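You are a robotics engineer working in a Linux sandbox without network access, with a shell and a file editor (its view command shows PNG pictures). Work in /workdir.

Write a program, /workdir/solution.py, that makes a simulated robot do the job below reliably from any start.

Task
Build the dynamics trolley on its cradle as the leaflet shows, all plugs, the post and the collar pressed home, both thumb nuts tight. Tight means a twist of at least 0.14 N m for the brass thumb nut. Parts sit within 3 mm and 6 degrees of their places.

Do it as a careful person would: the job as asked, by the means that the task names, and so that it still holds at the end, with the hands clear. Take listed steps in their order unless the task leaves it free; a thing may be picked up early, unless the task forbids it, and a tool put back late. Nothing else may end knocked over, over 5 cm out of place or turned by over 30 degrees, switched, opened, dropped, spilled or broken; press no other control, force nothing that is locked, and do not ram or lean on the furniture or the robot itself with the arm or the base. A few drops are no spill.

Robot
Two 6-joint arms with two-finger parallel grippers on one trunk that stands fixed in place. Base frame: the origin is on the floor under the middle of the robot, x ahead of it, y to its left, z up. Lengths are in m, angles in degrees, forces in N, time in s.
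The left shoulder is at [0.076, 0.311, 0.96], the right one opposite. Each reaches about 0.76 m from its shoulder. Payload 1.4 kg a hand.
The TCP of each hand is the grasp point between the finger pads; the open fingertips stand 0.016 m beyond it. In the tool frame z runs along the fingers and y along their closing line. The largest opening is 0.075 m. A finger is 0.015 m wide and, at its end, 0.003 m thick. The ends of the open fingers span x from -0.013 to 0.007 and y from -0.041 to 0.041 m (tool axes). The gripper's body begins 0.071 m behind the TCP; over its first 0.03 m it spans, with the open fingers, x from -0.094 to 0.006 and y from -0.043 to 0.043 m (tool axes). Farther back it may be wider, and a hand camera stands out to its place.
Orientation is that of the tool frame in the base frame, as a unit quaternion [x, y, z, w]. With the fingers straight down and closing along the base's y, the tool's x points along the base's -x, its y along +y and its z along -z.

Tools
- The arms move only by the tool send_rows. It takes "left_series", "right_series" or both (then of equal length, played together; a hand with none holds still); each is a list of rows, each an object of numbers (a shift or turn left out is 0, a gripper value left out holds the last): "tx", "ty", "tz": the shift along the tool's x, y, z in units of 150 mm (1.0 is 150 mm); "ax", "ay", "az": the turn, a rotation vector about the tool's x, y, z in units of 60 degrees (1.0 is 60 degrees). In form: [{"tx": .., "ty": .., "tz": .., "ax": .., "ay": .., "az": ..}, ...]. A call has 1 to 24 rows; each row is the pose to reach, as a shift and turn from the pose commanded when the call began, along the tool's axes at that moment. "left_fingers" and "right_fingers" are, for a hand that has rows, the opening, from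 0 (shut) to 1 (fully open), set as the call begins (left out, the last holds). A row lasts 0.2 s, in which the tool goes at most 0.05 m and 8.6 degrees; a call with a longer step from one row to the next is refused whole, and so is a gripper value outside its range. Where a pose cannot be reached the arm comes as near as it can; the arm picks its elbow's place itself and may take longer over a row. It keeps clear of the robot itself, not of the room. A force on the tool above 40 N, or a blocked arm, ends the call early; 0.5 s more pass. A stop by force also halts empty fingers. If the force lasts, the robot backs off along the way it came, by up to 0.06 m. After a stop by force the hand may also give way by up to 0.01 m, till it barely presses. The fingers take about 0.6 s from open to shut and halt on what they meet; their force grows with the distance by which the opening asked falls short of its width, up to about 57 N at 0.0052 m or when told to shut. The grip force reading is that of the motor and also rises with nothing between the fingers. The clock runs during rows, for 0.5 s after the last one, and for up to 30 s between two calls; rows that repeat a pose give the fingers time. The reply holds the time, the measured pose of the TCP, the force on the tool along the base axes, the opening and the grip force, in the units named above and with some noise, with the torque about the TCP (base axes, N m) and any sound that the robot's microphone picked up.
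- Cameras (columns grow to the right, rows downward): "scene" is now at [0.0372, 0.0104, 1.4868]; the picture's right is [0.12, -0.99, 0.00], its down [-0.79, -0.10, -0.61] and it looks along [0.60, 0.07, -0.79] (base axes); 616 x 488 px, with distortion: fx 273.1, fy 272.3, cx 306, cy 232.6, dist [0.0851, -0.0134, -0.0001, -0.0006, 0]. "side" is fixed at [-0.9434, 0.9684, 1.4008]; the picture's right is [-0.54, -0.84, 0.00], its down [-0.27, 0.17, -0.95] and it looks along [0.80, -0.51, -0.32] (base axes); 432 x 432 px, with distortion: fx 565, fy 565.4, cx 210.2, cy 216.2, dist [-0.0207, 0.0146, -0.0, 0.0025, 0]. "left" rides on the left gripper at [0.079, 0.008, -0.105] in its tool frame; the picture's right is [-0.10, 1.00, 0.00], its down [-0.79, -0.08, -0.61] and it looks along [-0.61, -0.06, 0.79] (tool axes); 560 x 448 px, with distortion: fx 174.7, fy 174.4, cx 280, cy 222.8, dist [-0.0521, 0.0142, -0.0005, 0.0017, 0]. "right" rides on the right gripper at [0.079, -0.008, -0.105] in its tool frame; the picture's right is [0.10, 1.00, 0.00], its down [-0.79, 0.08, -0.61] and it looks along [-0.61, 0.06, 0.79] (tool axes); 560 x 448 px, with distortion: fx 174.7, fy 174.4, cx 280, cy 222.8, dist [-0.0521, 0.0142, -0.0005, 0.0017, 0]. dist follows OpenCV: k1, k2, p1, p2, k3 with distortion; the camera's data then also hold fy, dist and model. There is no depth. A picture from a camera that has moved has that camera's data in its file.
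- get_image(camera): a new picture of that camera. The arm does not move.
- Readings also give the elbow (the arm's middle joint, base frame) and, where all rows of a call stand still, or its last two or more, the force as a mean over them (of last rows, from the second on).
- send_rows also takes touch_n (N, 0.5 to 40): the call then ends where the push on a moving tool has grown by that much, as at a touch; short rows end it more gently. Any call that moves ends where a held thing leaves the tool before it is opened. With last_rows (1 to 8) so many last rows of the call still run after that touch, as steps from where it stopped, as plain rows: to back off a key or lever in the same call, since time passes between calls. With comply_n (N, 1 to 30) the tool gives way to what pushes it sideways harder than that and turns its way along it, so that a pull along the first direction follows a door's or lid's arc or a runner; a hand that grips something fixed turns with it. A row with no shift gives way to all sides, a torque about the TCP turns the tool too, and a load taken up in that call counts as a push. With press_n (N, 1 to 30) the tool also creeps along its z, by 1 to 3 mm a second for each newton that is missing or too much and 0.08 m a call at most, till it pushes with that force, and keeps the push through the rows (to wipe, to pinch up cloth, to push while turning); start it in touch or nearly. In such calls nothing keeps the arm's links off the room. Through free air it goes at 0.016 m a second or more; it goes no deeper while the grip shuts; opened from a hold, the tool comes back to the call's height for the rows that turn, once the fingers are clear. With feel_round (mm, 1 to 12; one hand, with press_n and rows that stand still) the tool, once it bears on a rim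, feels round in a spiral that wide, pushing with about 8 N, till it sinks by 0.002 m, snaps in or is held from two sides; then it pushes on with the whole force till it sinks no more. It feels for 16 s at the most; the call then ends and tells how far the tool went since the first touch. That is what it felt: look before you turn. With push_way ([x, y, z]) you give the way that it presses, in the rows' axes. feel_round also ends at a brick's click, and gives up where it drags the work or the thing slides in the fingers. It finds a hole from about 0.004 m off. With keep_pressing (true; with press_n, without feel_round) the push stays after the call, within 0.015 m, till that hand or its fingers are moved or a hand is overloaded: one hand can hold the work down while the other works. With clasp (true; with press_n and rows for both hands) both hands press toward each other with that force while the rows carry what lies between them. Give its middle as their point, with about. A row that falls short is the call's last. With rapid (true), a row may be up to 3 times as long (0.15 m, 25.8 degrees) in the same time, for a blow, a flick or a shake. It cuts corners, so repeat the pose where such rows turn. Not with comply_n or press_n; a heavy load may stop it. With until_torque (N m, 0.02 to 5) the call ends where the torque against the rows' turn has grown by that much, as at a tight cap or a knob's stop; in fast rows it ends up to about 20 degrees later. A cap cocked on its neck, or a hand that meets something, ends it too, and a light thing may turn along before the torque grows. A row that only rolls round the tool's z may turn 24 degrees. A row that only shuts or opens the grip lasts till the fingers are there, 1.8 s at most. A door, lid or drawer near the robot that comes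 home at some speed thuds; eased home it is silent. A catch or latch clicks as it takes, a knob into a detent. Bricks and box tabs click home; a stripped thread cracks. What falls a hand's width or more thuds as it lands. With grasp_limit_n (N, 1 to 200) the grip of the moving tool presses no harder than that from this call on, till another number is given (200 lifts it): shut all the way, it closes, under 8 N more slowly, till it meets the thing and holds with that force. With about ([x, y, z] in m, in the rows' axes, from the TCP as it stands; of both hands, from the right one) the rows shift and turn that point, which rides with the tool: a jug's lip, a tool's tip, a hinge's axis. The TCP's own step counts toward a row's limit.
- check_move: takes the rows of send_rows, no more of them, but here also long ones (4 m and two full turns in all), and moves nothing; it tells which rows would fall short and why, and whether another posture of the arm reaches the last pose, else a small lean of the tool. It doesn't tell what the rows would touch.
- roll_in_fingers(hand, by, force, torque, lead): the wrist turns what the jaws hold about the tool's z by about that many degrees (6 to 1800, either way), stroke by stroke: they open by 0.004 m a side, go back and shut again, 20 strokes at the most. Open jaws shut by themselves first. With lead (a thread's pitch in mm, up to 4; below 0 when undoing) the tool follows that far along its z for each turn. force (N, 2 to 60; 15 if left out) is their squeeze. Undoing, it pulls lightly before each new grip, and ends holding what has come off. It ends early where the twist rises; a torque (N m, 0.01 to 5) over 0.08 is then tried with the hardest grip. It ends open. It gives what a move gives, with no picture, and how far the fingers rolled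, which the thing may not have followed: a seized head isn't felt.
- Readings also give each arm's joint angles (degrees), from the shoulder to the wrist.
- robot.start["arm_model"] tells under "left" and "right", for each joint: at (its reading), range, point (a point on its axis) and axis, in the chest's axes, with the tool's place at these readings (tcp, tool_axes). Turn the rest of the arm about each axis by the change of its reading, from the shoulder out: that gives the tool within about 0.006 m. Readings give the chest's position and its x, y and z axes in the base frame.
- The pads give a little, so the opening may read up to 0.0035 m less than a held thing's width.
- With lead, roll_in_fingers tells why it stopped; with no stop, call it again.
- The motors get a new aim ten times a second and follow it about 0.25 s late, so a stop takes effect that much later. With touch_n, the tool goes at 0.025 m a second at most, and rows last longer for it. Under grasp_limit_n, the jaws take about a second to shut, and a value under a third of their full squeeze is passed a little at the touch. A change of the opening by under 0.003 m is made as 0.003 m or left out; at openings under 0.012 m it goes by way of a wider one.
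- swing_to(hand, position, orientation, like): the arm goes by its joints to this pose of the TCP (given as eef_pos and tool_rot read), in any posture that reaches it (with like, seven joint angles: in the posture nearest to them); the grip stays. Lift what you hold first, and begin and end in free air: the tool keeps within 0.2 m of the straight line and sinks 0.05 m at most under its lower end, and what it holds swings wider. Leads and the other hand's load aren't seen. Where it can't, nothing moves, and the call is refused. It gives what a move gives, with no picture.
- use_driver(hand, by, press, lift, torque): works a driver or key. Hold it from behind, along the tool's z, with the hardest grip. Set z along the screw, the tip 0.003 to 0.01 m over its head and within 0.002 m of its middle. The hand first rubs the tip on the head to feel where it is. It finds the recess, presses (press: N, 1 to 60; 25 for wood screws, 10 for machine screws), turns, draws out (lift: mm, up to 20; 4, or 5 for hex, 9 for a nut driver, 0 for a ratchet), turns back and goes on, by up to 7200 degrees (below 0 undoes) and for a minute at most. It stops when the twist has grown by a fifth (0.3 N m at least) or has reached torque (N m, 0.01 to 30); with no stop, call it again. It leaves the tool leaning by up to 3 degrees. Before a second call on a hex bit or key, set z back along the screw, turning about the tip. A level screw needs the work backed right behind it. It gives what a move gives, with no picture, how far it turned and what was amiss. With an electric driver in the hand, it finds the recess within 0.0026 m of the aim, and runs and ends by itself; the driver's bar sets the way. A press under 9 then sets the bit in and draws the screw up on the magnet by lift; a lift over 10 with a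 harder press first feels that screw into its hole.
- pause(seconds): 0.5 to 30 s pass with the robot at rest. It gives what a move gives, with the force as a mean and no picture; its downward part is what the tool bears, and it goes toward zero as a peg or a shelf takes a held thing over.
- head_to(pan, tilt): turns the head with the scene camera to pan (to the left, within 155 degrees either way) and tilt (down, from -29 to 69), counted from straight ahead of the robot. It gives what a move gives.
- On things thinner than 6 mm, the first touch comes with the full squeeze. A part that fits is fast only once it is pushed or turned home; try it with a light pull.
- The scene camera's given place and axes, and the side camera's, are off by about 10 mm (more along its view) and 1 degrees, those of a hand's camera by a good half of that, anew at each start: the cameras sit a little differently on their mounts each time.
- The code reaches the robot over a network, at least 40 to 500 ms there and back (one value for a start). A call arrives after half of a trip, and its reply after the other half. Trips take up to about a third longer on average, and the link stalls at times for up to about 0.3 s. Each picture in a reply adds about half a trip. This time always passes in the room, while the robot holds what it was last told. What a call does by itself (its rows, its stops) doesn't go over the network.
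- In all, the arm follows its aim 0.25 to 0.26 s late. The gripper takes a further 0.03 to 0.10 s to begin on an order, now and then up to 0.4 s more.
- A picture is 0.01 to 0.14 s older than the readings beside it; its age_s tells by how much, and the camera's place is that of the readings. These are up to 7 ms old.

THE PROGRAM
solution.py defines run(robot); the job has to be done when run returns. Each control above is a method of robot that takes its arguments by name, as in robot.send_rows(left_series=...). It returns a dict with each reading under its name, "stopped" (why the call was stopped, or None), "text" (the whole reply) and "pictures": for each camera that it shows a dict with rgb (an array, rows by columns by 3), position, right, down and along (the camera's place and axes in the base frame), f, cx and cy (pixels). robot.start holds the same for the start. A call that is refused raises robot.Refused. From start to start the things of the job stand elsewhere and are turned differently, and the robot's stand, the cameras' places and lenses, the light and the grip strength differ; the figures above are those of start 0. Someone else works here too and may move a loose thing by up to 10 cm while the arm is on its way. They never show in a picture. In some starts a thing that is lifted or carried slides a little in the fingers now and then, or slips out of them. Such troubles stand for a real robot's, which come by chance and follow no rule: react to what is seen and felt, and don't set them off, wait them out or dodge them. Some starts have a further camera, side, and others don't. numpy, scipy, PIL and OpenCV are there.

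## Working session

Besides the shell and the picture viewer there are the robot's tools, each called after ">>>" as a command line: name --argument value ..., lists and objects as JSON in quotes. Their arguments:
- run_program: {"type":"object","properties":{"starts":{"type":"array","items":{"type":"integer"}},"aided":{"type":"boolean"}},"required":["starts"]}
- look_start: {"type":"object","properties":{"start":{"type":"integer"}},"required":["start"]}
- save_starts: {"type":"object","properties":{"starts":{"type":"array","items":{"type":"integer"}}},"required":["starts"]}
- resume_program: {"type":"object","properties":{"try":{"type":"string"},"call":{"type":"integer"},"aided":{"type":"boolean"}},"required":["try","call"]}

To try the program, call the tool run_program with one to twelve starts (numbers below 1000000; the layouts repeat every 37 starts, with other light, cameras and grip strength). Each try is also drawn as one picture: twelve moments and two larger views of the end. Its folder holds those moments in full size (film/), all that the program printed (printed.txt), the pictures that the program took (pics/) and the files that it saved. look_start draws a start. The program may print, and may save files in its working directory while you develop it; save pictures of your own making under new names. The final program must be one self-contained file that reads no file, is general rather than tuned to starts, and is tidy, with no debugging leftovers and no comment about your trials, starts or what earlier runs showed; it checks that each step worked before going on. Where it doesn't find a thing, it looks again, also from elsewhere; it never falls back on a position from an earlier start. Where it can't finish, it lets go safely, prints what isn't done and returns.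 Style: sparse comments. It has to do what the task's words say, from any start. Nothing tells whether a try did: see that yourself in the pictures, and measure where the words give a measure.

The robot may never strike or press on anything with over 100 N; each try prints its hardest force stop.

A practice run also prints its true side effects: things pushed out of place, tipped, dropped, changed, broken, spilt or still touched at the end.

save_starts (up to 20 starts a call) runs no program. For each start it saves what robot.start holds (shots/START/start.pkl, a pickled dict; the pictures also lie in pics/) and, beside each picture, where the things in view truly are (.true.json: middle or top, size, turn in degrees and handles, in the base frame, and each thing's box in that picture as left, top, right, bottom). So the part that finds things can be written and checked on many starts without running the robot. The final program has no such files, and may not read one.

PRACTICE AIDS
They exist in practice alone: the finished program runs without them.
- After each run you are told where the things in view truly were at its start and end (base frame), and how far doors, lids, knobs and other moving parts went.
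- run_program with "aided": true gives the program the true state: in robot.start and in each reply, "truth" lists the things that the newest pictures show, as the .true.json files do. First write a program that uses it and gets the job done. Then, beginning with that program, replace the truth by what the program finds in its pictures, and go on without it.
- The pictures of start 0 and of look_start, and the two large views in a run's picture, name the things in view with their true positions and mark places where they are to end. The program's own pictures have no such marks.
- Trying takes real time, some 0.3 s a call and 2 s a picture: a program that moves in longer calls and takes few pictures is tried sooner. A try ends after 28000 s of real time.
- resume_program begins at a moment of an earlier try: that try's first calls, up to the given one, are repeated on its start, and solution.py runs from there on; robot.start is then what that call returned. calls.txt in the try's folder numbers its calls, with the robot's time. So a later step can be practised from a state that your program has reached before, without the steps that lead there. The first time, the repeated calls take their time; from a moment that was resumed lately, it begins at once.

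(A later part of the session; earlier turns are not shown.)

```bash
cd /workdir; cat src/c_view.py src/d_chain.py src/e_belief.py
```

```text
def tone(rgb):
    """Log brightness and two log colour ratios; their differences ignore exposure and tint."""
    log = np.log(rgb + np.float32(14))
    return log @ np.array([[0.2, 0.9, -0.45], [0.25, -0.9, -0.45], [0.1, 0, 0.9]], np.float32)


def likeness(tones, colour):
    return np.exp(-0.5 * (((tones - tone(np.array(colour))) / (0.25, 0.16, 0.22)) ** 2).sum(-1))


def lookup(image, uv):
    flat = np.asarray(uv, np.float32).reshape(-1, 2)
    padded = np.zeros((len(flat) // 512 * 512 + 512, 2), np.float32)
    padded[:len(flat)] = flat
    out = cv2.remap(image, padded.reshape(-1, 512, 2), None, cv2.INTER_LINEAR, borderMode=cv2.BORDER_REPLICATE)
    return out.reshape(len(padded), -1)[:len(flat)].reshape(uv.shape[:-1] + (-1,))


class Picture:
    def __init__(self, data):
        self.rgb = np.asarray(data['rgb'], np.float32)
        self.f = np.array([data['f'], data.get('fy', data['f'])])
        self.middle = np.array([data['cx'], data['cy']])
        self.dist = np.array(data.get('dist', np.zeros(5)), float)
        self.size = np.array(self.rgb.shape[1::-1])
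        self.stated = at(*np.array(data['position']) * 1000)
        self.stated[:3, :3] = Rotation.from_matrix(np.c_[data['right'], data['down'], data['along']]).as_matrix()
        self._tones = {}

    def tones(self, blur):
        if blur not in self._tones:
            self._tones[blur] = tone(cv2.GaussianBlur(self.rgb, (0, 0), blur))
        return self._tones[blur]

    def project(self, points):
        """Pixels of points in the camera's frame."""
        z = np.maximum(points[..., 2], 1e-3)
        x, y = np.clip(points[..., 0] / z, -3, 3), np.clip(points[..., 1] / z, -3, 3)
        k1, k2, p1, p2, k3 = self.dist
        r2 = x * x + y * y
        s = np.minimum(r2, 5.0 if self.f[0] < 200 else 2.6)
        gain = 1 + s * (k1 + s * (k2 + s * k3))
        u = x * gain + 2 * p1 * x * y + p2 * (r2 + 2 * x * x)
        v = y * gain + 2 * p2 * x * y + p1 * (r2 + 2 * y * y)
        return np.stack([u, v], -1) * self.f + self.middle

    def rays(self, uv):
        K = np.array([[self.f[0], 0, self.middle[0]], [0, self.f[1], self.middle[1]], [0, 0, 1]])
        xy = cv2.undistortPoints(np.asarray(uv, float).reshape(-1, 1, 2), K, self.dist)[:, 0]
        return unit(np.c_[xy, np.ones(len(xy))])

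    def slopes(self, camera, points):
        """Pixels of world points, and their change with a shift of the points."""
        local = apply(inv(camera), points)
        uv = self.project(local)
        return uv, np.stack([self.project(local + 0.01 * e) - uv for e in camera[:3, :3]], -1) * 100

    def inside(self, uv, margin=3):
        return ((uv > margin) & (uv < self.size - 1 - margin)).all(-1)


class Outline:
    """The visible colour edges of some of the bodies, as a camera should show them."""

    def __init__(self, picture, camera, bodies, wanted, spacing=2.0, width=1.6):
        eye, back = camera[:3, 3], inv(camera)
        parts = []
        for b in wanted:
            shape, T = bodies[b]
            sight = shape.points - apply(inv(T), eye)
            facing = np.einsum('nkj,nj->nk', shape.faces, sight) < 0
            k = np.flatnonzero(np.where(shape.finish[shape.owner, 1] > 0, facing.any(1), facing[:, 0] != facing[:, 1]))
            local = apply(back @ T, shape.points[k])
            seen = (local[:, 2] > 15) & picture.inside(picture.project(local))
            k, local = k[seen], local[seen]
            ahead = picture.project(local + 0.01 * shape.tangents[k] @ (back @ T)[:3, :3].T)
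            run = np.cumsum(norm(ahead - picture.project(local)) * 100 * shape.length[k]) / spacing
            k = k[np.diff(np.floor(run), prepend=0) > 0]
            out = unit(np.cross(shape.tangents[k], sight[k]))
            out *= np.sign((out * shape.faces[k].sum(1)).sum(1))[:, None]
            R = T[:3, :3].T
            parts.append((np.full(len(k), b), shape.owner[k], *shape.finish[shape.owner[k]].T,
                          apply(T, shape.points[k]), shape.tangents[k] @ R, out @ R))
        body, owner, shiny, shade, points, tangents, out = map(np.concatenate, zip(*parts))
        uv, slope = picture.slopes(camera, points)
        along = unit(np.einsum('nij,nj->ni', slope, tangents))
        normal = np.c_[-along[:, 1], along[:, 0]]
        rate = np.einsum('ni,nij,nj->n', normal, slope, out)
        normal *= np.sign(rate)[:, None]
        offsets = np.array([-width, -0.4, 0.4, width])[:, None, None] / np.maximum(np.abs(rate), 0.05)[:, None]
        hit, solid, colour = cast(eye, unit(points + offsets * out - eye).reshape(-1, 3), bodies)
        hit, solid, colour = hit.reshape(4, -1), solid.reshape(4, -1), colour.reshape(4, -1, 3)
        inner, outer = 0.4 * colour[0] + 0.6 * colour[1], 0.6 * colour[2] + 0.4 * colour[3]
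        keep = (hit[1] == body) & (solid[1] == owner) & (colour[:, :, 0] >= 0).all(0)
        # At its rim a shiny piece shows what lies behind it, dimmed.
        mirrors = shiny > 0
        inner[mirrors] = 0.78 * outer[mirrors]
        keep &= np.where(mirrors, outer.mean(1) > 90, norm(tone(np.abs(colour[2])) - tone(np.abs(colour[1]))) + shade > 0.17)
        self.picture = picture
        self.body, self.points, self.shade = body[keep], points[keep], shade[keep].astype(np.float32)
        self.uv, self.slope, self.normal = uv[keep], slope[keep], normal[keep]
        self.inner, self.outer = inner[keep], outer[keep]
        self.contrast = tone(self.outer.astype(np.float32)) - tone(self.inner.astype(np.float32))

    def motion(self):
        """How each edge point's pixel follows a twist of its body about the world's origin."""
        return np.concatenate([self.slope, np.cross(self.points[:, None], self.slope)], 2)

    def contrasts(self, uv, blur, reach, pick=slice(None)):
        """The contrasts that the picture has at uv, and the nearest ones that the edges could have."""
        tones, shift = self.picture.tones(blur), self.normal[pick] * reach
        found = lookup(tones, uv + shift) - lookup(tones, uv - shift)
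        wanted = np.broadcast_to(self.contrast[pick], found.shape).copy()
        wanted[..., 0] += np.clip(found[..., 0] - wanted[..., 0], -self.shade[pick], self.shade[pick])
        return found, wanted

    def match(self, uv=None, blur=0.7, reach=1.5, pick=slice(None)):
        """Per edge point, from 1 where the picture has the expected contrast down to -1."""
        found, wanted = self.contrasts(self.uv[pick] if uv is None else uv, blur, reach, pick)
        squares = np.einsum('...i,...i->...', found, found) + np.einsum('...i,...i->...', wanted, wanted)
        return 2 * np.einsum('...i,...i->...', found, wanted) / (squares + 0.004 + 0.04 * self.shade[pick])

    def measure(self, uv, reach):
        """How far each edge lies from uv along its normal, in pixels, and a weight for that."""
        s = np.arange(-reach - 1.0, reach + 1.01, 0.5)
        side = np.c_[self.normal[:, 1], -self.normal[:, 0]][:, None] * 0.7
        line = uv[:, None] + s[:, None] * self.normal[:, None]
        rgb = sum(lookup(self.picture.rgb, line + k * side) for k in (-1, 0, 1)) / 3
        darker = self.contrasts(uv, 0.7, reach + 0.5)[1][:, :1] - self.contrast[:, :1]
        inner = (self.inner + 14) * np.exp(-darker / 0.55) - 14
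        change, grey = self.outer - inner, unit(self.outer + inner)
        way = change - 0.6 * grey * (change * grey).sum(1, keepdims=True)
        profile = np.einsum('nsc,nc->ns', rgb, way / ((way * change).sum(1, keepdims=True) + 1))
        rise = profile[:, 2:] - profile[:, :-2]
        mid = rise[:, 1:-1]
        peak = (mid >= rise[:, :-2]) & (mid >= rise[:, 2:])
        k = np.argmax(peak * np.minimum(mid, 0.6) * np.exp(-0.5 * (s[2:-2] / reach) ** 2), 1)
        n = np.arange(len(k))
        a, b, c = rise[n, k], rise[n, k + 1], rise[n, k + 2]
        offset = s[k + 2] + 0.25 * np.clip((a - c) / np.minimum(a - 2 * b + c, -1e-6), -1, 1)
        weight = peak[n, k] * np.clip(b / 0.2, 0, 1) * np.clip(b * norm(change) / 14, 0, 1)
        return offset, weight * np.clip(self.match(uv + offset[:, None] * self.normal) * 2, 0, 1)
class Chain:
    """The kinematics of one arm."""

    STRAIGHT = np.radians([0, 0, 90, 0, 90, 0])

    def __init__(self, model, chest):
        self.used = norm(np.array(model['axis'])) > 0.5
        self.limits = np.radians(model['range'])[self.used]
        # Turned farther inward, the arm meets the neck.
        self.limits[0, 1] = np.radians(64)
        self.zero = np.radians(model['at'])[self.used]
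        self.points = (np.array(model['point'])[self.used] + chest) * 1000
        self.axes = unit(np.array(model['axis'])[self.used])
        self.tool = at(*(np.array(model['tcp']) + chest) * 1000)
        self.tool[:3, :3] = Rotation.from_matrix(np.transpose(model['tool_axes'])).as_matrix()
        self.tool, self.points, self.axes = self.frames(self.STRAIGHT)
        self.zero = self.STRAIGHT
        self.signs = np.sign((self.axes * [EZ, -EY, -EY, -EY, EZ, EX]).sum(1))
        self.wrist = np.r_[self.points[4, :2], self.points[5, 2]]

    def frames(self, q):
        """The tool's pose, and a point on each joint's axis with its direction."""
        R, t = np.eye(3), np.zeros(3)
        points, axes = np.empty((2, 6, 3))
        for j, (point, axis) in enumerate(zip(self.points, self.axes)):
            points[j], axes[j] = R @ point + t, R @ axis
            R = R @ cv2.Rodrigues(axis * (q[j] - self.zero[j]))[0]
            t = points[j] - R @ point
        T = at(*t)
        T[:3, :3] = R
        return T @ self.tool, points, axes

    def pose(self, q):
        return self.frames(q)[0]

    def jacobian(self, q, point=np.zeros(3)):
        """Shift of a point that rides with the tool, and the tool's turn, for each joint."""
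        _, points, axes = self.frames(q)
        return np.vstack([np.cross(axes, point - points).T, axes.T])

    def solve(self, T):
        """Joint angles for one or many poses; NaN where the arm is too short."""
        D = T @ inv(self.tool)
        ahead, side = D[..., :3, 0], D[..., :3, 1]
        wrist = D[..., :3, :3] @ self.wrist + D[..., :3, 3]
        flat = (wrist - self.points[0])[..., :2] @ [1, 1j]
        yaw = np.angle(flat)
        aim = ahead[..., :2] @ [1, 1j] * np.exp(-1j * yaw)
        pitch = np.arctan2(ahead[..., 2], aim.real)
        shoulder, elbow, hand, end = np.vstack([self.points[1:4], self.wrist])[:, ::2] @ [1, 1j]
        upper, fore = elbow - shoulder, hand - elbow
        goal = self.points[0, 0] + np.abs(flat) + 1j * wrist[..., 2] - shoulder - (end - hand) * np.exp(1j * pitch)
        cosine = (np.abs(goal) ** 2 - abs(upper) ** 2 - abs(fore) ** 2) / (2 * abs(upper * fore))
        bend = -np.arccos(np.where(np.abs(cosine) <= 1, cosine, np.nan)) - np.angle(fore / upper)
        with np.errstate(invalid='ignore'):
            lift = np.angle(goal / (upper + fore * np.exp(1j * bend)))
        up = np.stack([-np.sin(pitch) * np.cos(yaw), -np.sin(pitch) * np.sin(yaw), np.cos(pitch)], -1)
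        roll = np.arctan2((side * up).sum(-1), (side * np.cross(up, ahead)).sum(-1))
        angles = np.stack([yaw, lift, bend, pitch - lift - bend, np.arcsin(np.clip(aim.imag, -1, 1)), roll], -1)
        return self.STRAIGHT + ((angles + np.pi) % (2 * np.pi) - np.pi) * self.signs

    def bounds(self, ease=0):
        """The joints' ranges without the awkward postures; ease lets a posture be so much more awkward."""
        low = np.array([-100, -60, 30, -90, 15, -180]) - ease * np.array([1, 1, 0.6, 1, 1, 1])
        high = np.array([100, 110, 160, 90, 165, 180]) + ease
        return np.maximum(self.limits[:, 0], np.radians(low)), np.minimum(self.limits[:, 1], np.radians(high))

    def room(self, q, ease=0):
        """Degrees left to the nearest bound."""
        low, high = self.bounds(ease)
        return np.nan_to_num(np.degrees(np.minimum(q - low, high - q).min(-1)), nan=-99.0)
def spread(shift, degrees):
    """Standard deviations of a pose, from a number or three for its shift and for its turn."""
    return np.r_[np.ones(3) * shift, np.ones(3) * np.radians(degrees)]


class Belief:
    """One Kalman filter over all poses and over the errors of the arms and cameras."""

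    def __init__(self):
        self.cover = np.zeros((0, 0))
        self.owners = []
        self.random = np.random.default_rng(0)

    def enrol(self, owner, sigma):
        n = len(self.cover)
        self.cover = np.pad(self.cover, (0, len(sigma)))
        self.cover[n:, n:] = np.diag(np.square(sigma))
        self.owners.append(owner)
        return slice(n, n + len(sigma))

    def nudge(self, change):
        for owner in self.owners:
            owner.nudge(change[owner.slot])

    def save(self):
        return self.cover.copy(), [(owner.parent, owner.local.copy()) for owner in self.owners]

    def restore(self, saved):
        self.cover = saved[0].copy()
        for owner, (parent, local) in zip(self.owners, saved[1]):
            owner.parent, owner.local = parent, local.copy()

    def between(self, body, other):
        """How the body's pose relative to the other follows the filter's state, in the body's frame."""
        return twist_map(inv(body.pose)) @ (body.twists() - other.twists())

    def doubt(self, body, other):
        A = self.between(body, other)
        return A @ self.cover @ A.T

    def learn(self, A, gap, sigma):
        gain = np.linalg.solve(A @ self.cover @ A.T + np.diag(np.square(sigma)), A @ self.cover).T
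        self.nudge(gain @ gap)
        self.cover -= gain @ A @ self.cover
        self.cover = (self.cover + self.cover.T) / 2

    def search(self, picture, camera, bodies, group, anchor):
        """Tries many poses of the group within its doubt; returns the best as a step in the anchor's frame."""
        scene = [(b.shape, b.pose) for b in bodies]
        wanted = [bodies.index(b) for b in group]
        frame, view, doubt = anchor.pose, camera.pose, self.doubt(anchor, camera)
        best, cloud, prior = np.eye(4), 1.7 * doubt, np.linalg.pinv(doubt, 1e-12)
        for blur, count in ((2.5, 3000), (1.6, 1500), (1.0, 900), (0.7, 500)):
            move = frame @ best @ inv(frame)
            for k in wanted:
                scene[k] = bodies[k].shape, move @ bodies[k].pose
            outline = Outline(picture, view, scene, wanted, 2.0, 1.6)
            if len(outline.uv) < 10:
                break
            pick = self.random.permutation(len(outline.uv))[:200]
            steps = self.random.multivariate_normal(np.zeros(6), cloud, count, check_valid='ignore')
            steps[0] = 0
            shifts = np.einsum('nij,kj->kni', outline.motion()[pick] @ twist_map(frame @ best), steps)
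            if blur > 1 and np.median(norm(shifts)) < 1.2 * blur:
                continue
            total = steps + unstep(best)
            score = outline.match(outline.uv[pick] + shifts, blur, 1.2 * blur + 0.7, pick).mean(1)
            top = np.argsort(0.002 * ((total @ prior) * total).sum(1) - score)[:25]
            best, cloud = best @ step(steps[top[0]]), np.cov(steps[top].T) + 0.02 * cloud
        return unstep(best)

    def fit(self, picture, camera, bodies, group):
        """Matches a group that moves as one to the picture; returns how well each body shows."""
        saved, anchor, n = self.save(), group[0], len(self.cover)
        wanted = [bodies.index(b) for b in group]

        def trace():
            return Outline(picture, camera.pose, [(b.shape, b.pose) for b in bodies], wanted)

        outline, total = trace(), np.zeros(n)
        if len(outline.uv) < 10:
            return {}
        A = self.between(anchor, camera)
        motion = outline.motion() @ twist_map(anchor.pose) @ A
        if np.median(((motion @ self.cover) * motion).sum((1, 2))) > 1.0:
            found = self.search(picture, camera, bodies, group, anchor)
            total = self.cover @ A.T @ np.linalg.solve(A @ self.cover @ A.T + 1e-12 * np.eye(6), found)
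            self.nudge(total)
            outline = trace()
        for reach in (3, 2, 2):
            if len(outline.uv) < 10:
                self.restore(saved)
                return {}
            offset, weight = outline.measure(outline.uv, reach)
            across = np.einsum('ni,nij->nj', outline.normal, outline.motion())
            members = [(outline.body == k, bodies[k].twists() - camera.twists()) for k in wanted if k in outline.body]
            change = np.zeros(n)
            for _ in range(4):
                H, g = np.zeros((n, n)), np.zeros(n)
                for own, twists in members:
                    J, r = across[own], offset[own]
                    w = weight[own] / (1 + ((r - J @ (twists @ change)) / (reach / 3)) ** 2)
                    w /= 0.3 ** 2 * (1 + w.sum() / 60)
                    # Blur may swell or shrink a whole outline, so its size says little.
                    swell = J.T @ w / (w.sum() + 0.25 ** -2)
                    H += twists.T @ (J.T @ (J * w[:, None]) - np.outer(swell, J.T @ w)) @ twists
                    g += twists.T @ (J.T @ (w * r) - swell * (w @ r))
                after = np.linalg.solve(np.eye(n) + self.cover @ H, self.cover)
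                change = after @ (g + H @ total) - total
            self.nudge(change)
            total += change
            outline = trace()
            if norm(change @ np.swapaxes(motion, 1, 2)).max() < 0.4:
                break
        match = outline.match() if len(outline.uv) else np.zeros(0)
        if len(match) < 10 or match.mean() < 0.22:
            self.restore(saved)
            return {b: 0.0 for b in group}
        self.cover = (after + after.T) / 2
        return {bodies[k]: match[outline.body == k].mean() for k in wanted if (outline.body == k).sum() >= 8}

    def see(self, picture, camera, bodies, wanted):
        """Learns from one picture, group by group, the large and well known things first."""
        todo, scores = list(wanted), {}
        while todo:
            anchor = todo[0]
            slack = [np.diag(self.doubt(b, anchor)) @ np.repeat([1, b.shape.radius ** 2], 3) for b in todo]
            group = [b for b, s in zip(todo, slack) if s < 2.0 ** 2]
            scores.update(self.fit(picture, camera, bodies, group))
            todo = [b for b in todo if b not in group]
        return scores


class Body:
    """A rigid thing, placed relative to its parent."""

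    def __init__(self, belief, name, shape, parent, local, sigma):
        self.belief, self.name, self.shape, self.parent, self.local = belief, name, shape, parent, local.copy()
        self.slot = belief.enrol(self, sigma)

    @property
    def pose(self):
        return self.local if self.parent is None else self.parent.pose @ self.local

    @property
    def middle(self):
        return apply(self.pose, self.shape.centre) if self.shape else self.pose[:3, 3]

    def nudge(self, change):
        self.local = self.local @ step(change)

    def twists(self):
        out = np.zeros((6, len(self.belief.cover))) if self.parent is None else self.parent.twists()
        out[:, self.slot] = twist_map(self.pose)
        return out

    def attach(self, parent):
        """Gives the body a new parent and leaves it where it is."""
        F = np.eye(len(self.belief.cover))
        F[self.slot] = self.belief.between(self, parent)
        self.belief.cover = F @ self.belief.cover @ F.T
        self.parent, self.local = parent, inv(parent.pose) @ self.pose

    def loosen(self, sigma, frame=None):
        """Adds doubt, given about the body's middle along the axes of a frame (the world's if None)."""
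        axes = at(*self.middle)
        if frame is not None:
            axes[:3, :3] = frame[:3, :3]
        G = twist_map(inv(self.pose) @ axes) * sigma
        self.belief.cover[self.slot, self.slot] += G @ G.T

    def put(self, parent, local, sigma):
        """Forgets what was known and starts again from this place."""
        self.parent, self.local = parent, local.copy()
        self.belief.cover[self.slot] = self.belief.cover[:, self.slot] = 0
        self.loosen(sigma)
```

```bash
cd /workdir; cat src/f_hand.py src/g_cell.py
```

```text
EASE = 12


class Hand:
    """One arm. Its joints trail their aim by their friction, and they and its base truly stand off their readings."""

    STIFFNESS = np.array([66, 66, 66, 9.5, 9.5, 9.5]) * 1000
    DRIFT = np.radians([0.17, 0.17, 0.2, 0.4, 0.35, 0.3])
    SCATTER = np.radians([0.07, 0.08, 0.09, 0.07, 0.06, 0.06])

    def __init__(self, belief, name, start):
        self.belief, self.name, self.side = belief, name, 1 if name == 'left' else -1
        self.chain = Chain(start['arm_model'][name], np.array(start['chest position']))
        self.parent, self.local = None, np.zeros(15)
        self.slot = belief.enrol(self, np.r_[np.radians([0.6, 0.8, 0.8, 3.5, 3.5, 3.5]), self.DRIFT, 3.5, 3.5, 3.5])
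        # The readings are about right at the fingertips in a middle posture, whatever the joints' errors.
        middle = at(380, 300 * self.side, 830) @ turn(EY, 180)
        self.shifts = np.c_[-self.chain.jacobian(self.chain.solve(middle), middle[:3, 3])[:3], np.zeros((3, 6)), np.eye(3)]
        self.q = np.radians(start[name + '_joint angles'])[self.chain.used]
        self.read(start)
        self.picture = Picture(start['pictures'][name])
        self.mount = inv(self.chain.pose(self.q)) @ self.picture.stated
        self.camera = Body(belief, name, None, self, self.mount, spread((3.5, 3.5, 7), 0.5))
        self.aim, self.synced, self.asked = self.q, False, self.opening
        self.drag, self.trim = np.radians([0.22, 0.22, 0.17, 0.4, 0.55, 0.6]), np.radians([-0.08, -0.17, -0.1, 0, 0, 0])
        self.stiction = np.radians([0, 0.35, 0.25, 0.15, 0.1, 0.2])
        self.held, self.width, self.emptied, self._cache = None, 0, False, (None, None)
        self.home = self.chain.solve(at(290, 450 * self.side, 980) @ turn(EY, 180))

    @property
    def error(self):
        return self.local[:6] + self.local[6:12]

    @property
    def base(self):
        return at(*self.shifts @ self.local)

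    @property
    def pose(self):
        key = np.r_[self.q, self.local]
        if not np.array_equal(key, self._cache[0]):
            self._cache = key, self.pose_at(self.q)
        return self._cache[1]

    @property
    def bias(self):
        """How far off the aim has to lie for the joints to bear no load but what the hand carries."""
        if not self.held or self.held.parent is not self:
            return self.trim
        return self.trim + self.held.kind.weight * self.jacobian(self.held.middle)[2] / self.STIFFNESS

    @property
    def shape(self):
        return hand_shape(self.name, round(self.opening * 4) / 4)

    def loosen(self):
        """Allows for the bending of a loaded arm."""
        own = self.slot.start + np.arange(6, 12)
        self.belief.cover[own, own] += (2.5 * self.DRIFT) ** 2

    def nudge(self, change):
        self.local = self.local + change

    def twists(self):
        out = np.zeros((6, len(self.belief.cover)))
        out[:, self.slot] = np.c_[np.tile(self.jacobian(np.zeros(3)), 2), np.zeros((6, 3))] + np.eye(6, 3) @ self.shifts
        return out

    def jacobian(self, point):
        return self.chain.jacobian(self.q + self.error, point - self.base[:3, 3])

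    def joints(self, T):
        return self.chain.solve(inv(self.base) @ T) - self.error

    def pose_at(self, q):
        return self.base @ self.chain.pose(q + self.error)

    def room(self, T, ease=0):
        return self.chain.room(self.joints(T), ease)

    def nearest(self, T):
        """Joint angles for a pose, or for the nearest one within reach."""
        if self.room(T, EASE) >= 1.5:
            return self.joints(T)

        def miss(q):
            return unstep(inv(T) @ self.pose_at(q)) * np.repeat([1, 120], 3)

        low, high = self.chain.bounds(EASE)
        return least_squares(miss, np.clip(self.q, low + 0.03, high - 0.03), bounds=(low + 0.026, high - 0.026)).x

    def read(self, reply):
        """Takes a reply's readings; the tool's pose and the elbow refine the rounded joint angles."""
        def value(key):
            return np.array(reply[f'{self.name}_{key}'])

        q = np.radians(value('joint angles'))[self.chain.used]
        T, points, axes = self.chain.frames(q)
        J = self.chain.jacobian(q, T[:3, 3])
        elbow = np.cross(axes, points[2] - points).T * (np.arange(6) < 2)
        gap = np.r_[np.zeros(6), (value('eef_pos') * 1000 - T[:3, 3]) / 0.08, (value('elbow') * 1000 - points[2]) / 0.15,
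                    rotvec(Rotation.from_quat(value('tool_rot')).as_matrix() @ T[:3, :3].T) / 9e-4]
        A = np.vstack([np.eye(6) / 6e-4, J[:3] / 0.08, elbow / 0.15, J[3:] / 9e-4])
        self.moved_to(q + np.linalg.lstsq(A, gap, rcond=None)[0])
        self.opening, self.force, self.torque = float(value('opening')) * 1000, value('ft_force'), value('ft_torque')

    def moved_to(self, q):
        """Part of the arm's error changes with its posture, and is forgotten as it moves."""
        keep = np.exp(-np.degrees(np.abs(q - self.q).max()) / 25)
        own, cover = self.slot.start + np.arange(6, 12), self.belief.cover
        cover[own] *= keep
        cover[:, own] *= keep
        cover[own, own] += (1 - keep ** 2) * self.DRIFT ** 2
        self.q, self.local = q, self.local * np.repeat([1, keep, 1], (6, 6, 3))

    def friction(self, q):
        """How far each joint trails its aim; that grows with the weight it bears."""
        T, points, axes = self.chain.frames(q)
        middles = np.array([points[1:3].mean(0), points[2:4].mean(0), points[4], apply(T, (-30, 0, -100))])
        torques = (np.cross(middles - points[:, None], EZ) * axes[:, None]).sum(2)
        borne = np.arange(4) >= np.array([0, 0, 1, 2, 3, 3])[:, None]
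        return self.drag + 0.11 * np.abs(torques * borne @ (9.8, 11.8, 7.8, 8.8)) / self.STIFFNESS

    def lead(self, path):
        """Aims that draw the joints along a path against their friction."""
        aims, last = [], self.q
        pull = np.clip((self.aim - self.bias - self.q) / self.friction(self.q), -1, 1)
        for q in path:
            pull = np.clip(pull + (q - last) / np.radians(0.08), -1, 1)
            aims.append(q + self.bias + pull * self.friction(q))
            last = q
        return aims

    def spheres(self, q):
        """Middles of balls of radius 42 that cover the arm's links."""
        points = apply(self.base, self.chain.frames(q + self.error)[1])
        return np.vstack([points[0]] + [np.linspace(points[j], points[j + 1], n) for j, n in ((1, 7), (2, 7), (3, 3))])
class Trouble(Exception):
    """A step did not work as meant."""


FAULTS = Trouble, ArithmeticError, ValueError, cv2.error


class Cell:
    """The robot and what it knows of the table: looking, clearances and moves."""

    def __init__(self, robot):
        self.robot, self.belief = robot, Belief()
        self.hands = [Hand(self.belief, name, robot.start) for name in HANDS]
        top, others = room_shapes(520, 0)
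        self.table = Body(self.belief, 'table', top, None, at(z=TABLE), spread((0, 0, 1.5), 0))
        self.room = Body(self.belief, 'room', others, None, np.eye(4), np.zeros(6))
        self.head = Body(self.belief, 'scene', None, None, np.eye(4), np.zeros(6))
        self.things, self.current = [], None

    def other(self, hand):
        return self.hands[hand is self.hands[0]]

    def bodies(self):
        return self.hands + self.things + [self.table, self.room]

    def take_picture(self, hand):
        name = hand.name if hand else 'scene'
        picture = Picture(self.robot.get_image(camera=name)['pictures'][name])
        if hand:
            hand.moved_to(hand.chain.solve(picture.stated @ inv(hand.mount)))
            hand.picture = picture
        return picture

    def look(self, hand, *wanted):
        """Takes a picture with a hand's camera; returns how well each wanted body shows in it."""
        picture = self.take_picture(hand)
        if not hand.held and hand.opening > 20:
            self.belief.fit(picture, hand.camera, self.bodies(), [hand])
        return self.belief.see(picture, hand.camera, self.bodies(), wanted)

    def gaps(self, tools, points, limit, ignore=(), only=None):
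        """For each tool pose, the least distance of points in its frame to the things around."""
        world = apply(tools, points)
        best = np.full(world.shape[:-2], float(limit))
        low, high = world.reshape(-1, 3).min(0), world.reshape(-1, 3).max(0)
        for body in self.things + [self.table, self.room] if only is None else only:
            if body not in ignore and body.parent not in self.hands:
                T = body.pose
                corners = apply(T, body.shape.corners)
                if (corners.min(0) - limit < high).all() and (corners.max(0) + limit > low).all():
                    best = np.minimum(best, body.shape.distance(apply(inv(T), world), limit).min(-1))
        return best

    def load_points(self, hand):
        points = hand_points(hand.name, hand.opening)
        return np.vstack([points, apply(hand.held.local, hand.held.shape.skin(5))]) if hand.held else points

    def arms_gap(self, hand, q, other_q, limit, links_only=False):
        """The least distance between the two arms, with what they hold."""
        other = self.other(hand)
        mine, theirs = hand.spheres(q), other.spheres(other_q)
        T, U = hand.pose_at(q), other.pose_at(other_q)
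        best = min(limit, norm(mine[:, None] - theirs).min() - 84)
        for arm, tool, balls in ((hand, T, theirs), (other, U, mine)):
            best = min(best, arm.shape.distance(apply(inv(tool), balls), limit + 42).min() - 42)
        if not links_only and norm(T[:3, 3] - U[:3, 3]) < 480:
            points = apply(inv(U) @ T, self.load_points(hand))
            best = min(best, other.shape.distance(points, limit).min())
            if other.held:
                best = min(best, other.held.shape.distance(apply(inv(other.held.local), points), limit).min())
        return best

    def clearance(self, hand, path, limit):
        links = self.room.shape.distance(np.array([hand.spheres(q)[4:] for q in path]), limit + 50).min(1) - 50
        return np.minimum(links, self.gaps(np.array([hand.pose_at(q) for q in path]), self.load_points(hand), limit))

    def is_free(self, hand, path, margin):
        """Whether a path keeps a margin to everything, or draws clear of what is closer at its ends."""
        other = self.other(hand).q
        tips = np.array([apply(hand.pose_at(q), [(0, 0, 30), (90, 0, -110), (-90, 0, -80)]) for q in path])
        run = np.r_[0, np.cumsum(norm(np.diff(tips, axis=0)).max(1) + 1e-6)]

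        def keeps(gap, limit, spacing):
            along = np.linspace(0, run[-1], int(run[-1] / spacing) + 2)
            gaps = gap(np.array([np.interp(along, run, joint) for joint in path.T]).T, limit)
            ends = np.minimum(gaps[0] + 0.25 * np.maximum(along - 25, 0), gaps[-1] + 0.25 * np.maximum(along[::-1] - 25, 0))
            return (gaps >= np.minimum(ends, limit) - 1.5).all()

        return (hand.chain.room(path, EASE).min() > min(hand.chain.room(path[0], EASE), 0) - 0.5
                and all(keeps(functools.partial(self.clearance, hand), margin, spacing) for spacing in (40, 9))
                and keeps(lambda qs, limit: np.array([self.arms_gap(hand, q, other, limit) for q in qs]), margin + 10, 22))

    def call(self, control, **arguments):
        try:
            reply = control(**arguments)
        except self.robot.Refused as refusal:
            raise Trouble(f'a move was refused: {refusal}') from None
        if self.current and 'snap' in (reply.get('heard') or ''):
            self.current.snapped = True
        for hand in self.hands:
            hand.read(reply)
        return reply

    def send(self, hand, aims, opening=None, **options):
        """Plays joint aims as rows."""
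        if not np.isfinite(aims).all():
            raise Trouble(f'the {hand.name} arm cannot reach')
        scale = np.repeat([150, np.pi / 3], 3)
        if opening is not None:
            hand.asked = float(np.clip(opening, 0, 75))
            options[hand.name + '_fingers'] = hand.asked / 75
        rows, last = [], hand.aim
        low, high = hand.chain.bounds(21)
        for aim in np.clip(aims, low + 0.005, high - 0.005):
            d = unstep(inv(hand.chain.pose(last)) @ hand.chain.pose(aim))
            count = int(max(norm(d[:3]) / 42, np.degrees(norm(d[3:])) / 7.8)) + 1
            rows += list(np.linspace(last, aim, count + 1)[1:])
            last = aim
        for first in range(0, len(rows), 24):
            back, part = inv(hand.chain.pose(hand.aim)), rows[first:first + 24]
            series = [dict(zip(('tx', 'ty', 'tz', 'ax', 'ay', 'az'), (unstep(back @ hand.chain.pose(q)) / scale).tolist()))
                      for q in part]
            reply = self.call(self.robot.send_rows, **{hand.name + '_series': series}, **options)
            hand.aim = part[-1]
            if reply['stopped']:
                for each in self.hands:
                    each.aim, each.synced = each.q, False
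                hand.emptied = 'left the tool' in reply['stopped']
                raise Trouble(f'the {hand.name} arm stopped: {reply["stopped"]}')
            if 'out of reach' in reply['text']:
                hand.synced = False
                raise Trouble(f'the {hand.name} arm fell short')
        return reply

    def relax(self, hand, opening=None, **options):
        """Takes the load off the joints where they stand, and works the fingers."""
        self.send(hand, [hand.q + hand.bias] * 2, opening, **options)

    def follow(self, hand, path, rest=1, free=True, **options):
        """Draws the joints along a path; in free air their friction is learnt from where they end."""
        before, last = hand.q, path[-2] if len(path) > 1 else hand.q
        if np.abs(path[-1] - last).max() > np.radians(2):
            path = path[:-1] + [last + (path[-1] - last) * share for share in (0.5, 0.75, 0.9, 1)]
        aims = hand.lead(path)
        self.send(hand, aims + aims[-1:] * rest, **options)
        goal = hand.pose_at(path[-1])
        if free and hand.synced and (norm(goal[:3, 3] - hand.pose[:3, 3]) > 20 or angle(goal, hand.pose) > 5):
            hand.synced = False
            raise Trouble(f'the {hand.name} arm is held up')
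        pull = (hand.aim - hand.bias - path[-1]) / hand.friction(path[-1])
        moved = (np.abs(pull) > 0.99) & (np.abs(hand.q - before) > np.radians(0.1))
        miss = np.clip(path[-1] - hand.q, -0.008, 0.008) * moved * (free and hand.q[2] > np.radians(48))
        hand.drag = np.clip(hand.drag + 0.15 * miss * pull, 0.001, 0.02)
        hand.trim = hand.trim + 0.12 * miss

    def slide(self, hand, T, pace=12.0, **options):
        """Moves the tool in a straight line, as far as the arm allows."""
        start = hand.pose
        count = int(max(norm(T[:3, 3] - start[:3, 3]), 3 * angle(start, T)) / pace) + 1
        self.follow(hand, [hand.nearest(blend(start, T, (k + 1) / count)) for k in range(count)], **options)

    def route(self, hand, goal, detours=27, margin=22):
        """A free path of the joints to the goal, or None."""
        def raised(q, height):
            for lift in (height, height / 2, 0):
                T = at(z=lift) @ hand.pose_at(q)
                if lift == 0 or hand.room(T) > 0:
                    return hand.joints(T)

        def backed(q):
            T = hand.pose_at(q) @ at(z=-70)
            return hand.joints(T) if hand.room(T) > 0 else q

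        tops = [[raised(hand.q, h), raised(goal, h)] for h in (60, 140)] + [[backed(hand.q), backed(goal)]]
        ways = [[]] + tops + [[a, hand.home, b] for a, b in tops]
        ways += [[tops[k % 3][0], (hand.q + goal + hand.home) / 3 + self.belief.random.normal(0, 0.3, 6), tops[k // 3 % 3][1]]
                 for k in range(detours)]
        for way in ways:
            path = [hand.q]
            for q in way + [goal]:
                A, B = hand.pose_at(path[-1]), hand.pose_at(q)
                size = max(norm(A[:3, 3] - B[:3, 3]) / 28, angle(A, B) / 6, np.degrees(np.abs(q - path[-1]).max()) / 6)
                path += list(np.linspace(path[-1], q, int(size) + 2)[1:])
            if self.is_free(hand, np.array(path), margin):
                return path[1:]
        return None

    def travel(self, hand, goal, opening=None, shoo=True):
        """Goes to a pose or to joint angles through free air; shoo sends the other arm out of the way if need be."""
        if goal.ndim == 2:
            pose, goal = goal, hand.nearest(goal)
            if norm((hand.pose_at(goal) - pose)[:3, 3]) > 15:
                raise Trouble(f'the {hand.name} arm cannot reach')
        other = self.other(hand)
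        path = self.route(hand, goal) if not shoo or self.arms_gap(hand, goal, other.q, 22) >= 22 else None
        if path is None and shoo and np.abs(other.q - other.home).max() > 0.1:
            away = self.route(other, other.home) or self.route(other, other.home, margin=9)
            if away:
                self.follow(other, away)
            path = self.route(hand, goal)
        path = path or self.route(hand, goal, margin=9)
        if path is None:
            raise Trouble(f'the {hand.name} arm has no free way')
        self.follow(hand, path, opening=opening)
        if not hand.synced and min(self.clearance(hand, [hand.q], 25)[0], self.arms_gap(hand, hand.q, other.q, 25)) >= 20:
            self.swing(hand, goal)

    def swing(self, hand, q):
        """An absolute move, after which the commanded pose is known again."""
        T = hand.chain.pose(q)
        self.call(self.robot.swing_to, hand=hand.name, position=(T[:3, 3] / 1000).tolist(),
                  orientation=Rotation.from_matrix(T[:3, :3]).as_quat().tolist(), like=np.insert(np.degrees(q), 2, 0).tolist())
        hand.aim, hand.synced = q, True

    def settle(self, hand, T, point, slack, tries=7):
        """Creeps to the pose till a point that rides with the tool is within slack; returns the miss in slacks.

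        Its miss is counted after the shoulder alone has brought it to the right height."""
        local = apply(inv(T), point)
        for left in range(tries, -1, -1):
            now = hand.pose
            J = hand.jacobian(apply(now, local))
            weights = np.eye(6)
            weights[:2, 2] = -J[:2, 1] / J[2, 1]
            weights /= slack[:, None]
            miss = weights @ np.r_[point - apply(now, local), rotvec(T[:3, :3] @ now[:3, :3].T)]
            size = max(norm(miss[:2]), np.abs(miss[2:]).max())
            if size < 1 or not left:
                return size
            # Each joint that moves may stick or jump, so as few as possible do.
            options = []
            for use in itertools.product((False, True), repeat=6):
                A = weights @ J * use
                change = np.linalg.solve(A.T @ A + np.eye(6) * 300, A.T @ miss)
                if any(use) and hand.chain.room(hand.q + change, EASE) > min(hand.chain.room(hand.q, EASE), 1) - 0.1:
                    scatter = np.hypot(hand.SCATTER, 0.25 * change)
                    options.append((((miss - A @ change) ** 2).sum() + ((A * scatter) ** 2).sum(), change))
            if not options:
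                return size
            self.jog(hand, min(options, key=lambda option: option[0])[1])

    def jog(self, hand, change):
        """Moves joints by a little. Small steps are made as short pulses, which do not overshoot."""
        way, size, before = np.sign(change), np.abs(change), hand.q
        rest = hand.q + hand.bias
        pulsed = (size < np.radians(0.45)) & (np.arange(6) > 0)
        first = rest + way * (hand.friction(hand.q) + np.where(pulsed, hand.stiction + 1.6 * size, size))
        then = np.where(pulsed, rest + change, first)
        self.send(hand, [np.where(way != 0, aim, hand.aim) for aim in (first, then)])
        short = np.clip(size - (hand.q - before) * way, -0.004, 0.004) * np.abs(way)
        hand.stiction = np.clip(hand.stiction + 0.8 * short * pulsed, -0.003, 0.012)
        hand.drag = np.clip(hand.drag + 0.4 * short * ~pulsed * (short < 0.7 * size), 0.001, 0.02)

    def push_aim(self, hand, force, point):
        load = hand.jacobian(point)[:3].T @ force / hand.STIFFNESS
        return hand.q + hand.bias + load + np.sign(load) * np.minimum(np.abs(load), hand.friction(hand.q))

    def push(self, hand, force, point):
        """Leans on what the hand touches, with a force at a point."""
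        goal = self.push_aim(hand, force, point)
        count = int(np.degrees(np.abs(goal - hand.aim).max()) / 4) + 1
        self.send(hand, list(np.linspace(hand.aim, goal, count + 1)[1:]) + [goal])
```

```bash
cd /workdir; cat src/h_find.py
```

```text
class Finder(Cell):
    """Finds the cradle, the boards and the parts."""

    HEAD_POSES = ((0, 52), (20, 48), (-20, 48), (0, 62))

    def __init__(self, robot):
        super().__init__(robot)
        self.kinds, self.parts, self.boards = make_kinds(), [], []
        self.cradle = self.add('cradle', cradle_shape(), self.table, np.eye(4))
        self.chassis = self.add('chassis', chassis_shape(), self.cradle, np.eye(4), (0.6, 0.6, 0.2), (0.1, 0.1, 0.5))
        for extras, places in BOARDS:
            board = self.add('board', Shape(BOARD, *extras), self.table, np.eye(4))
            self.boards.append(board)
            for name, place in places:
                kind = self.kinds[name]
                part = self.add(name, kind.shape, board, place, (0.6, 0.6, 0.3), (0.4, 0.4, 0.5))
                part.kind, part.seated, part.snapped, part.turned = kind, False, False, 0
                self.parts.append(part)

    def add(self, name, shape, parent, local, shift=0, degrees=0):
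        body = Body(self.belief, name, shape, parent, local, np.zeros(6))
        body.loosen(spread(shift, degrees))
        body.found = True
        self.things.append(body)
        return body

    def family(self, body):
        return [body] + [member for child in self.things if child.parent is body for member in self.family(child)]

    def park(self):
        for hand in self.hands:
            if np.abs(hand.q - hand.home).max() > 0.1:
                self.travel(hand, hand.home)

    def overview(self, pan, tilt):
        self.call(self.robot.head_to, pan=pan, tilt=tilt)
        picture = self.take_picture(None)
        self.head.put(None, picture.stated, np.zeros(6))
        self.head.loosen(spread((8, 8, 15), 1.0), picture.stated)
        return picture

    def top_view(self, picture, camera, height):
        """Points in a level plane over the table, and their tones as under a neutral light."""
        grid = np.stack(np.meshgrid(np.arange(170, 900, 3.0), np.arange(-800, 800, 3.0), TABLE + height, indexing='ij'), -1)[:, :, 0]
        local = apply(inv(camera.pose), grid)
        uv = picture.project(local)
        tones, seen = lookup(picture.tones(0.7), uv), picture.inside(uv) & (local[..., 2] > 0)
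        middle = seen & (np.abs(grid[..., 0] - 520) < 220) & (np.abs(grid[..., 1]) < 650)
        tones = tones - np.median(tones[middle], 0) + tone(1.07 * np.array(GREY))
        return grid, np.where(seen[..., None], tones, 9)

    @staticmethod
    def spots(grid, likeness, size, count):
        """The middles of the best patches of about that size."""
        score = cv2.GaussianBlur(likeness.astype(np.float32), (0, 0), size / 10)
        for _ in range(count):
            k = np.unravel_index(score.argmax(), score.shape)
            if score[k] > 0.08:
                yield grid[k]
            score[norm(grid - grid[k]) < size] = 0

    def guess(self, picture, camera, body, poses, reach, blur):
        """Tries the body at each pose with level shifts within reach; returns the best scores and shifted poses."""
        bodies, scores, shifted = self.bodies(), np.zeros(len(poses)), list(poses)
        wanted = [bodies.index(b) for b in self.family(body)]
        for n, pose in enumerate(poses):
            body.local = inv(body.parent.pose) @ pose
            outline = Outline(picture, camera.pose, [(b.shape, b.pose) for b in bodies], wanted, 2.0)
            if len(outline.uv) >= 10:
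                pick = self.belief.random.permutation(len(outline.uv))[:160]
                slope = outline.slope[pick, :, :2]
                line = np.linspace(-reach, reach, min(int(reach * np.median(norm(slope)) / blur) * 2 + 3, 31))
                shifts = np.array(list(itertools.product(line, line)))
                uv = outline.uv[pick] + np.einsum('nij,kj->kni', slope, shifts)
                score = (outline.match(uv, blur, 1.2 * blur + 0.5, pick) - 0.15).sum(1) / np.sqrt(len(pick))
                scores[n], shifted[n] = score.max(), at(*shifts[score.argmax()]) @ pose
        body.local = inv(body.parent.pose) @ shifted[scores.argmax()]
        return scores, shifted

    def viewpoints(self, hand, point, distance, aside=-0.3):
        """Tool poses from which the hand's camera sees the point clear of the fingers, the sight lines, and their lengths."""
        heading = np.degrees(np.arctan2(*(point - hand.chain.points[0])[1::-1]))
        yaws = np.array([at(*point) @ turn(EZ, heading + a) for a in range(-100, 101, 20)])
        pitches = np.array([turn(EY, 180 - a) for a in range(-15, 106, 15)])
        rolls = np.array([turn(EZ, a) for a in range(-120, 121, 30)])
        backs = np.array([at(*-hand.mount[:3, 3] - k * distance * unit(np.array([aside, 0, 1]))) for k in (1, 1.2, 1.45, 1.75, 2.1)])
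        tools = (yaws[:, None, None, None] @ pitches[:, None, None] @ rolls[:, None] @ backs).reshape(-1, 4, 4)
        tools = tools[hand.room(tools) > 8]
        if len(tools):
            tools = tools[self.gaps(tools, hand_points(hand.name, hand.opening, False), 25) >= 25]
        sights = point - (tools @ hand.mount)[:, :3, 3]
        return tools, unit(sights), norm(sights)

    def view(self, hand, point, distance, choice=0):
        """Takes the camera to a viewpoint; each choice looks from another side."""
        tools, sights, lengths = self.viewpoints(hand, point, distance)
        costs = 50 * (lengths / distance + sights[:, 2]) + 0.15 * np.degrees(np.abs(hand.joints(tools) - hand.home)[:, 3:]).sum(1)
        for _ in range(choice if len(tools) else 0):
            costs += 100 * (sights @ sights[costs.argmin()] > 0.83)
        for T in tools[np.argsort(costs)]:
            if self.clearance(hand, [hand.joints(T)], 20)[0] >= 20:
                self.travel(hand, T)
                return True
        return False

    def nearest_hands(self, point):
        return sorted(self.hands, key=lambda hand: norm(hand.chain.points[0] - point))

    def on_table(self):
        return [b for root in [self.cradle] + self.boards + self.parts if root.parent is self.table and root.found for b in self.family(root)]

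    def surroundings(self, part):
        root = part
        while root.parent in self.things:
            root = root.parent
        if root is part and part.parent not in self.hands:
            return [b for b in self.on_table() if b is not part and norm(b.pose[:3, 3] - part.pose[:3, 3]) < 300]
        return [b for b in self.family(root) if b is not part]

    def showing(self, part, eyes):
        """How well a part's edges match the last pictures of some hands."""
        bodies, total, count = self.bodies(), 0, 0
        for eye in eyes:
            outline = Outline(eye.picture, eye.camera.pose, [(b.shape, b.pose) for b in bodies], [bodies.index(part)])
            if len(outline.uv):
                share = min(len(outline.uv), 60)
                total, count = total + share * outline.match().mean(), count + share
        return total / (count + 5)

    def locate(self, part, eyes, guesses, frame=None, trust=1):
        """Fits a part to those pictures from one guess after another, till it shows well.

        A guess is a place and its doubt; trust is put in the first one."""
        before, best = self.belief.save(), (-np.inf, None, None)
        for n, (local, doubt) in enumerate(guesses):
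            for order in itertools.permutations(eyes) if n else [eyes]:
                self.belief.restore(before)
                part.local = local
                part.loosen(doubt, frame)
                for eye in order:
                    self.belief.fit(eye.picture, eye.camera, self.bodies(), [part])
                score, jump = self.showing(part, eyes), norm((part.local - local)[:3] @ np.r_[part.shape.centre, 1])
                merit = score - 0.01 * jump - 0.03 * max(jump - 9, 0)
                merit -= 0.16 * trust / len(eyes) + 0.15 * (n > 2) if n else 0.01 * jump
                if merit > best[0]:
                    best = merit, score, self.belief.save()
            if best[0] > (0.63 if n < 2 else 0.2) and (n or trust):
                break
        self.belief.restore(best[2])
        return best[1]

    def find_fixtures(self):
        fixtures = [(self.cradle, BLUE, 45, 150)] + [(board, WOOD, 22, 260) for board in self.boards]
        for pan, tilt in self.HEAD_POSES:
            picture = self.overview(pan, tilt)
            for body, *_ in fixtures:
                body.local = at(z=-2000)
            for body, colour, height, size in fixtures:
                grid, tones = self.top_view(picture, self.head, height)
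                spots = self.spots(grid, likeness(tones, colour), size, 3)
                poses = [at(x, y, TABLE) @ turn(EZ, yaw) for x, y, _ in spots for yaw in range(-138, -40, 6)]
                self.guess(picture, self.head, body, poses, 36, 1.6)
                body.put(self.table, body.local, spread((25, 25, 0.2), (0.05, 0.05, 4)))
            scores = self.belief.see(picture, self.head, self.bodies(), self.on_table())
            if all(scores.get(body, 0) > 0.45 for body, *_ in fixtures):
                self.table.shape, self.room.shape = room_shapes(*self.cradle.pose[:2, 3])
                return scores
        raise Trouble('the cradle and the boards were not found')

    def survey(self):
        for hand in self.hands:
            self.swing(hand, hand.q)
        for hand in self.hands:
            self.travel(hand, hand.home)
        seen = self.find_fixtures()
        for hand, board in zip(self.hands, sorted(self.boards, key=lambda b: -b.pose[1, 3])):
            for fixture in (board, self.cradle):
                for choice in range(3):
                    self.view(hand, fixture.middle, 270, choice)
                    scores = self.look(hand, *self.family(fixture))
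                    if scores.get(fixture, 0) > 0.45:
                        seen.update((body, max(score, seen.get(body, 0))) for body, score in scores.items())
                        break
                else:
                    raise Trouble(f'the {hand.name} camera does not show the {fixture.name}')
            self.travel(hand, hand.home)
        for part in self.parts:
            if seen.get(part, 0) < 0.25:
                self.lose(part)
        return seen

    def lose(self, part, near=None):
        """Takes a part out of the known scene; near is where to look for it first."""
        if part.found:
            part.near = part.pose[:3, 3] if near is None else near
        part.put(self.table, at(z=-2000), np.zeros(6))
        part.found = False

    def strange(self, picture, camera, colour):
        """Where on the table a small patch of a colour shows that nothing known explains."""
        grid, tones = self.top_view(picture, camera, 18)
        eye = camera.pose[:3, 3]
        colours = cast(eye, unit(grid - eye).reshape(-1, 3), [(b.shape, b.pose) for b in self.bodies()])[2].reshape(grid.shape)
        known = tone(cv2.GaussianBlur(np.abs(colours).astype(np.float32), (0, 0), 1))
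        way = tone(np.array(colour)) - known
        share = np.clip(((tones - known) * way).sum(-1) / ((way ** 2).sum(-1) + 0.03), 0, 1.3)
        like = np.minimum(share, 1) * np.exp(-0.5 * (norm(tones - known - share[..., None] * way) / 0.2) ** 2)
        over_table = self.table.shape.distance(apply(inv(self.table.pose), grid), 30) < 19
        like = (like * (colours[..., 0] >= 0) * over_table).astype(np.float32)
        return grid, np.maximum(like - cv2.medianBlur((like * 255).astype(np.uint8), 25) / 255, 0)

    def inspect(self, part, spot):
        """Looks at a spot from two sides to see if and how the part lies there."""
        hand = self.nearest_hands(spot)[0]
        heights = spot[2] + 60 - np.arange(0, 80.0)
        column = np.c_[np.tile(spot[:2], (80, 1)), heights][:, None]
        floor = heights[np.argmax(self.gaps(np.eye(4), column, 1, only=[self.table, self.cradle] + self.boards) < 0.5)]
        poses = [at(*spot[:2], floor) @ turn(EZ, yaw) @ rest for rest in resting_poses(part.kind) for yaw in range(0, 360, 10)]
        total, views = 0, []
        for choice in range(2):
            self.lose(part)
            if not self.view(hand, np.r_[spot[:2], floor + 10], 170, choice):
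                return False
            self.look(hand, *self.on_table())
            views.append((hand.picture, hand.camera.pose))
            scores, poses = self.guess(hand.picture, hand.camera, part, poses, 5 if choice else 22, 1.0 if choice else 1.6)
            order = np.argsort(-(total + scores))[:40]
            total, poses = (total + scores)[order], [poses[k] for k in order]
        part.put(self.table, inv(self.table.pose) @ poses[0], spread((2, 2, 0.6), (1.5, 1.5, 5)))
        part.found = self.belief.see(hand.picture, hand.camera, self.bodies(), [part]).get(part, 0) > 0.45
        if part.found:
            self.mind_pins(part, views)
        else:
            self.lose(part)
        return part.found

    def mind_pins(self, part, views):
        """A plug that lies on its side looks the same both ways round but for its shiny pins, which show as faint streaks."""
        if part.name not in ('keeper', 'tow eye', 'buffer') or abs(part.pose[2, 2]) > 0.3:
            return
        shafts = (part.shape.centres[-4::2, None] + np.arange(-4, 2)[:, None] * EZ).reshape(-1, 3)

        def evidence(local):
            pose, total = part.parent.pose @ local, 0
            points, scene = apply(pose, shafts), [(part.shape, pose)] + [(b.shape, b.pose) for b in self.things if b is not part]
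            for picture, camera in views:
                sights = unit(points - camera[:3, 3])
                body, solid, _ = cast(camera[:3, 3], sights, scene)
                lines = points[:, None] + unit(np.cross(sights, pose[:3, 2]))[:, None] * np.arange(-5, 6)[:, None]
                tones = lookup(picture.tones(0.5), picture.project(apply(inv(camera), lines)))[..., 0]
                streaks = np.abs(tones - np.linspace(tones[:, 0], tones[:, -1], 11, axis=1))[:, 2:-2].max(1)
                total += (np.minimum(streaks, 0.35) - 0.11) @ ((body == 0) & (solid >= len(part.shape.solids) - 4))
            return total

        turned = part.local @ at(z=2 * part.shape.centres[0, 2]) @ turn(EX, 180)
        if evidence(turned) > evidence(part.local):
            part.put(part.parent, turned, spread((1, 1, 0.6), (1.5, 1.5, 2)))

    def search(self, part):
        self.lose(part)
        tried = []
        for pan, tilt in self.HEAD_POSES:
            self.park()
            picture = self.overview(pan, tilt)
            self.belief.see(picture, self.head, self.bodies(), self.on_table())
            grid, like = self.strange(picture, self.head, part.kind.colour)
            like *= 0.5 + 0.5 * np.exp(-(norm((grid - part.near)[..., :2]) / 200) ** 4)
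            for spot in self.spots(grid, like, 30, 3):
                if all(norm(spot - other) > 15 for other in tried):
                    tried.append(spot)
                    if self.inspect(part, spot):
                        return self.nearest_hands(spot)[0]
        raise Trouble(f'the {part.name} was not found')

    def refind(self, part):
        """Looks from two sides whether a part is about where it should be, and searches for it if not; returns the hand that looked."""
        if part.found:
            part.loosen(spread((3, 3, 2), 5))
            point = part.middle
            hand, scores, views = self.nearest_hands(point)[0], [], []
            for choice in range(2):
                if self.view(hand, point, 170, choice):
                    scores.append(self.look(hand, *self.surroundings(part), part).get(part, 0))
                    views.append((hand.picture, hand.camera.pose))
            if scores and max(scores) > part.kind.shows + 0.2 and np.mean(scores) > part.kind.shows + 0.08:
                self.mind_pins(part, views)
                return hand
        return self.search(part)


def resting_poses(kind):
    """The ways in which a part can lie on a level surface, with its middle over the origin."""
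    hard = [s for s in kind.shape.solids if s.hard]
    middle = np.average([s.corners.mean(0) for s in hard], 0, [s.hull.volume for s in hard])
    planes = Solid(np.vstack([s.corners for s in hard]), None).planes
    heights = -(planes[:, :3] @ middle + planes[:, 3])
    poses, downs = [], []
    for k in np.argsort(heights):
        down = planes[k, :3]
        stable = (planes[:, :3] @ (middle + heights[k] * down) + planes[:, 3]).max() < 0.01
        if stable and all((kind.same[:, :3, :3] @ other @ down).max() < 0.97 for other in downs):
            downs.append(down)
            T = np.eye(4)
            side = unit(np.cross(down, (0.36, 0.48, 0.8)))
            T[:3, :3] = side, np.cross(side, down), -down
            poses.append(at(z=heights[k]) @ T @ at(*-middle))
    return poses
```

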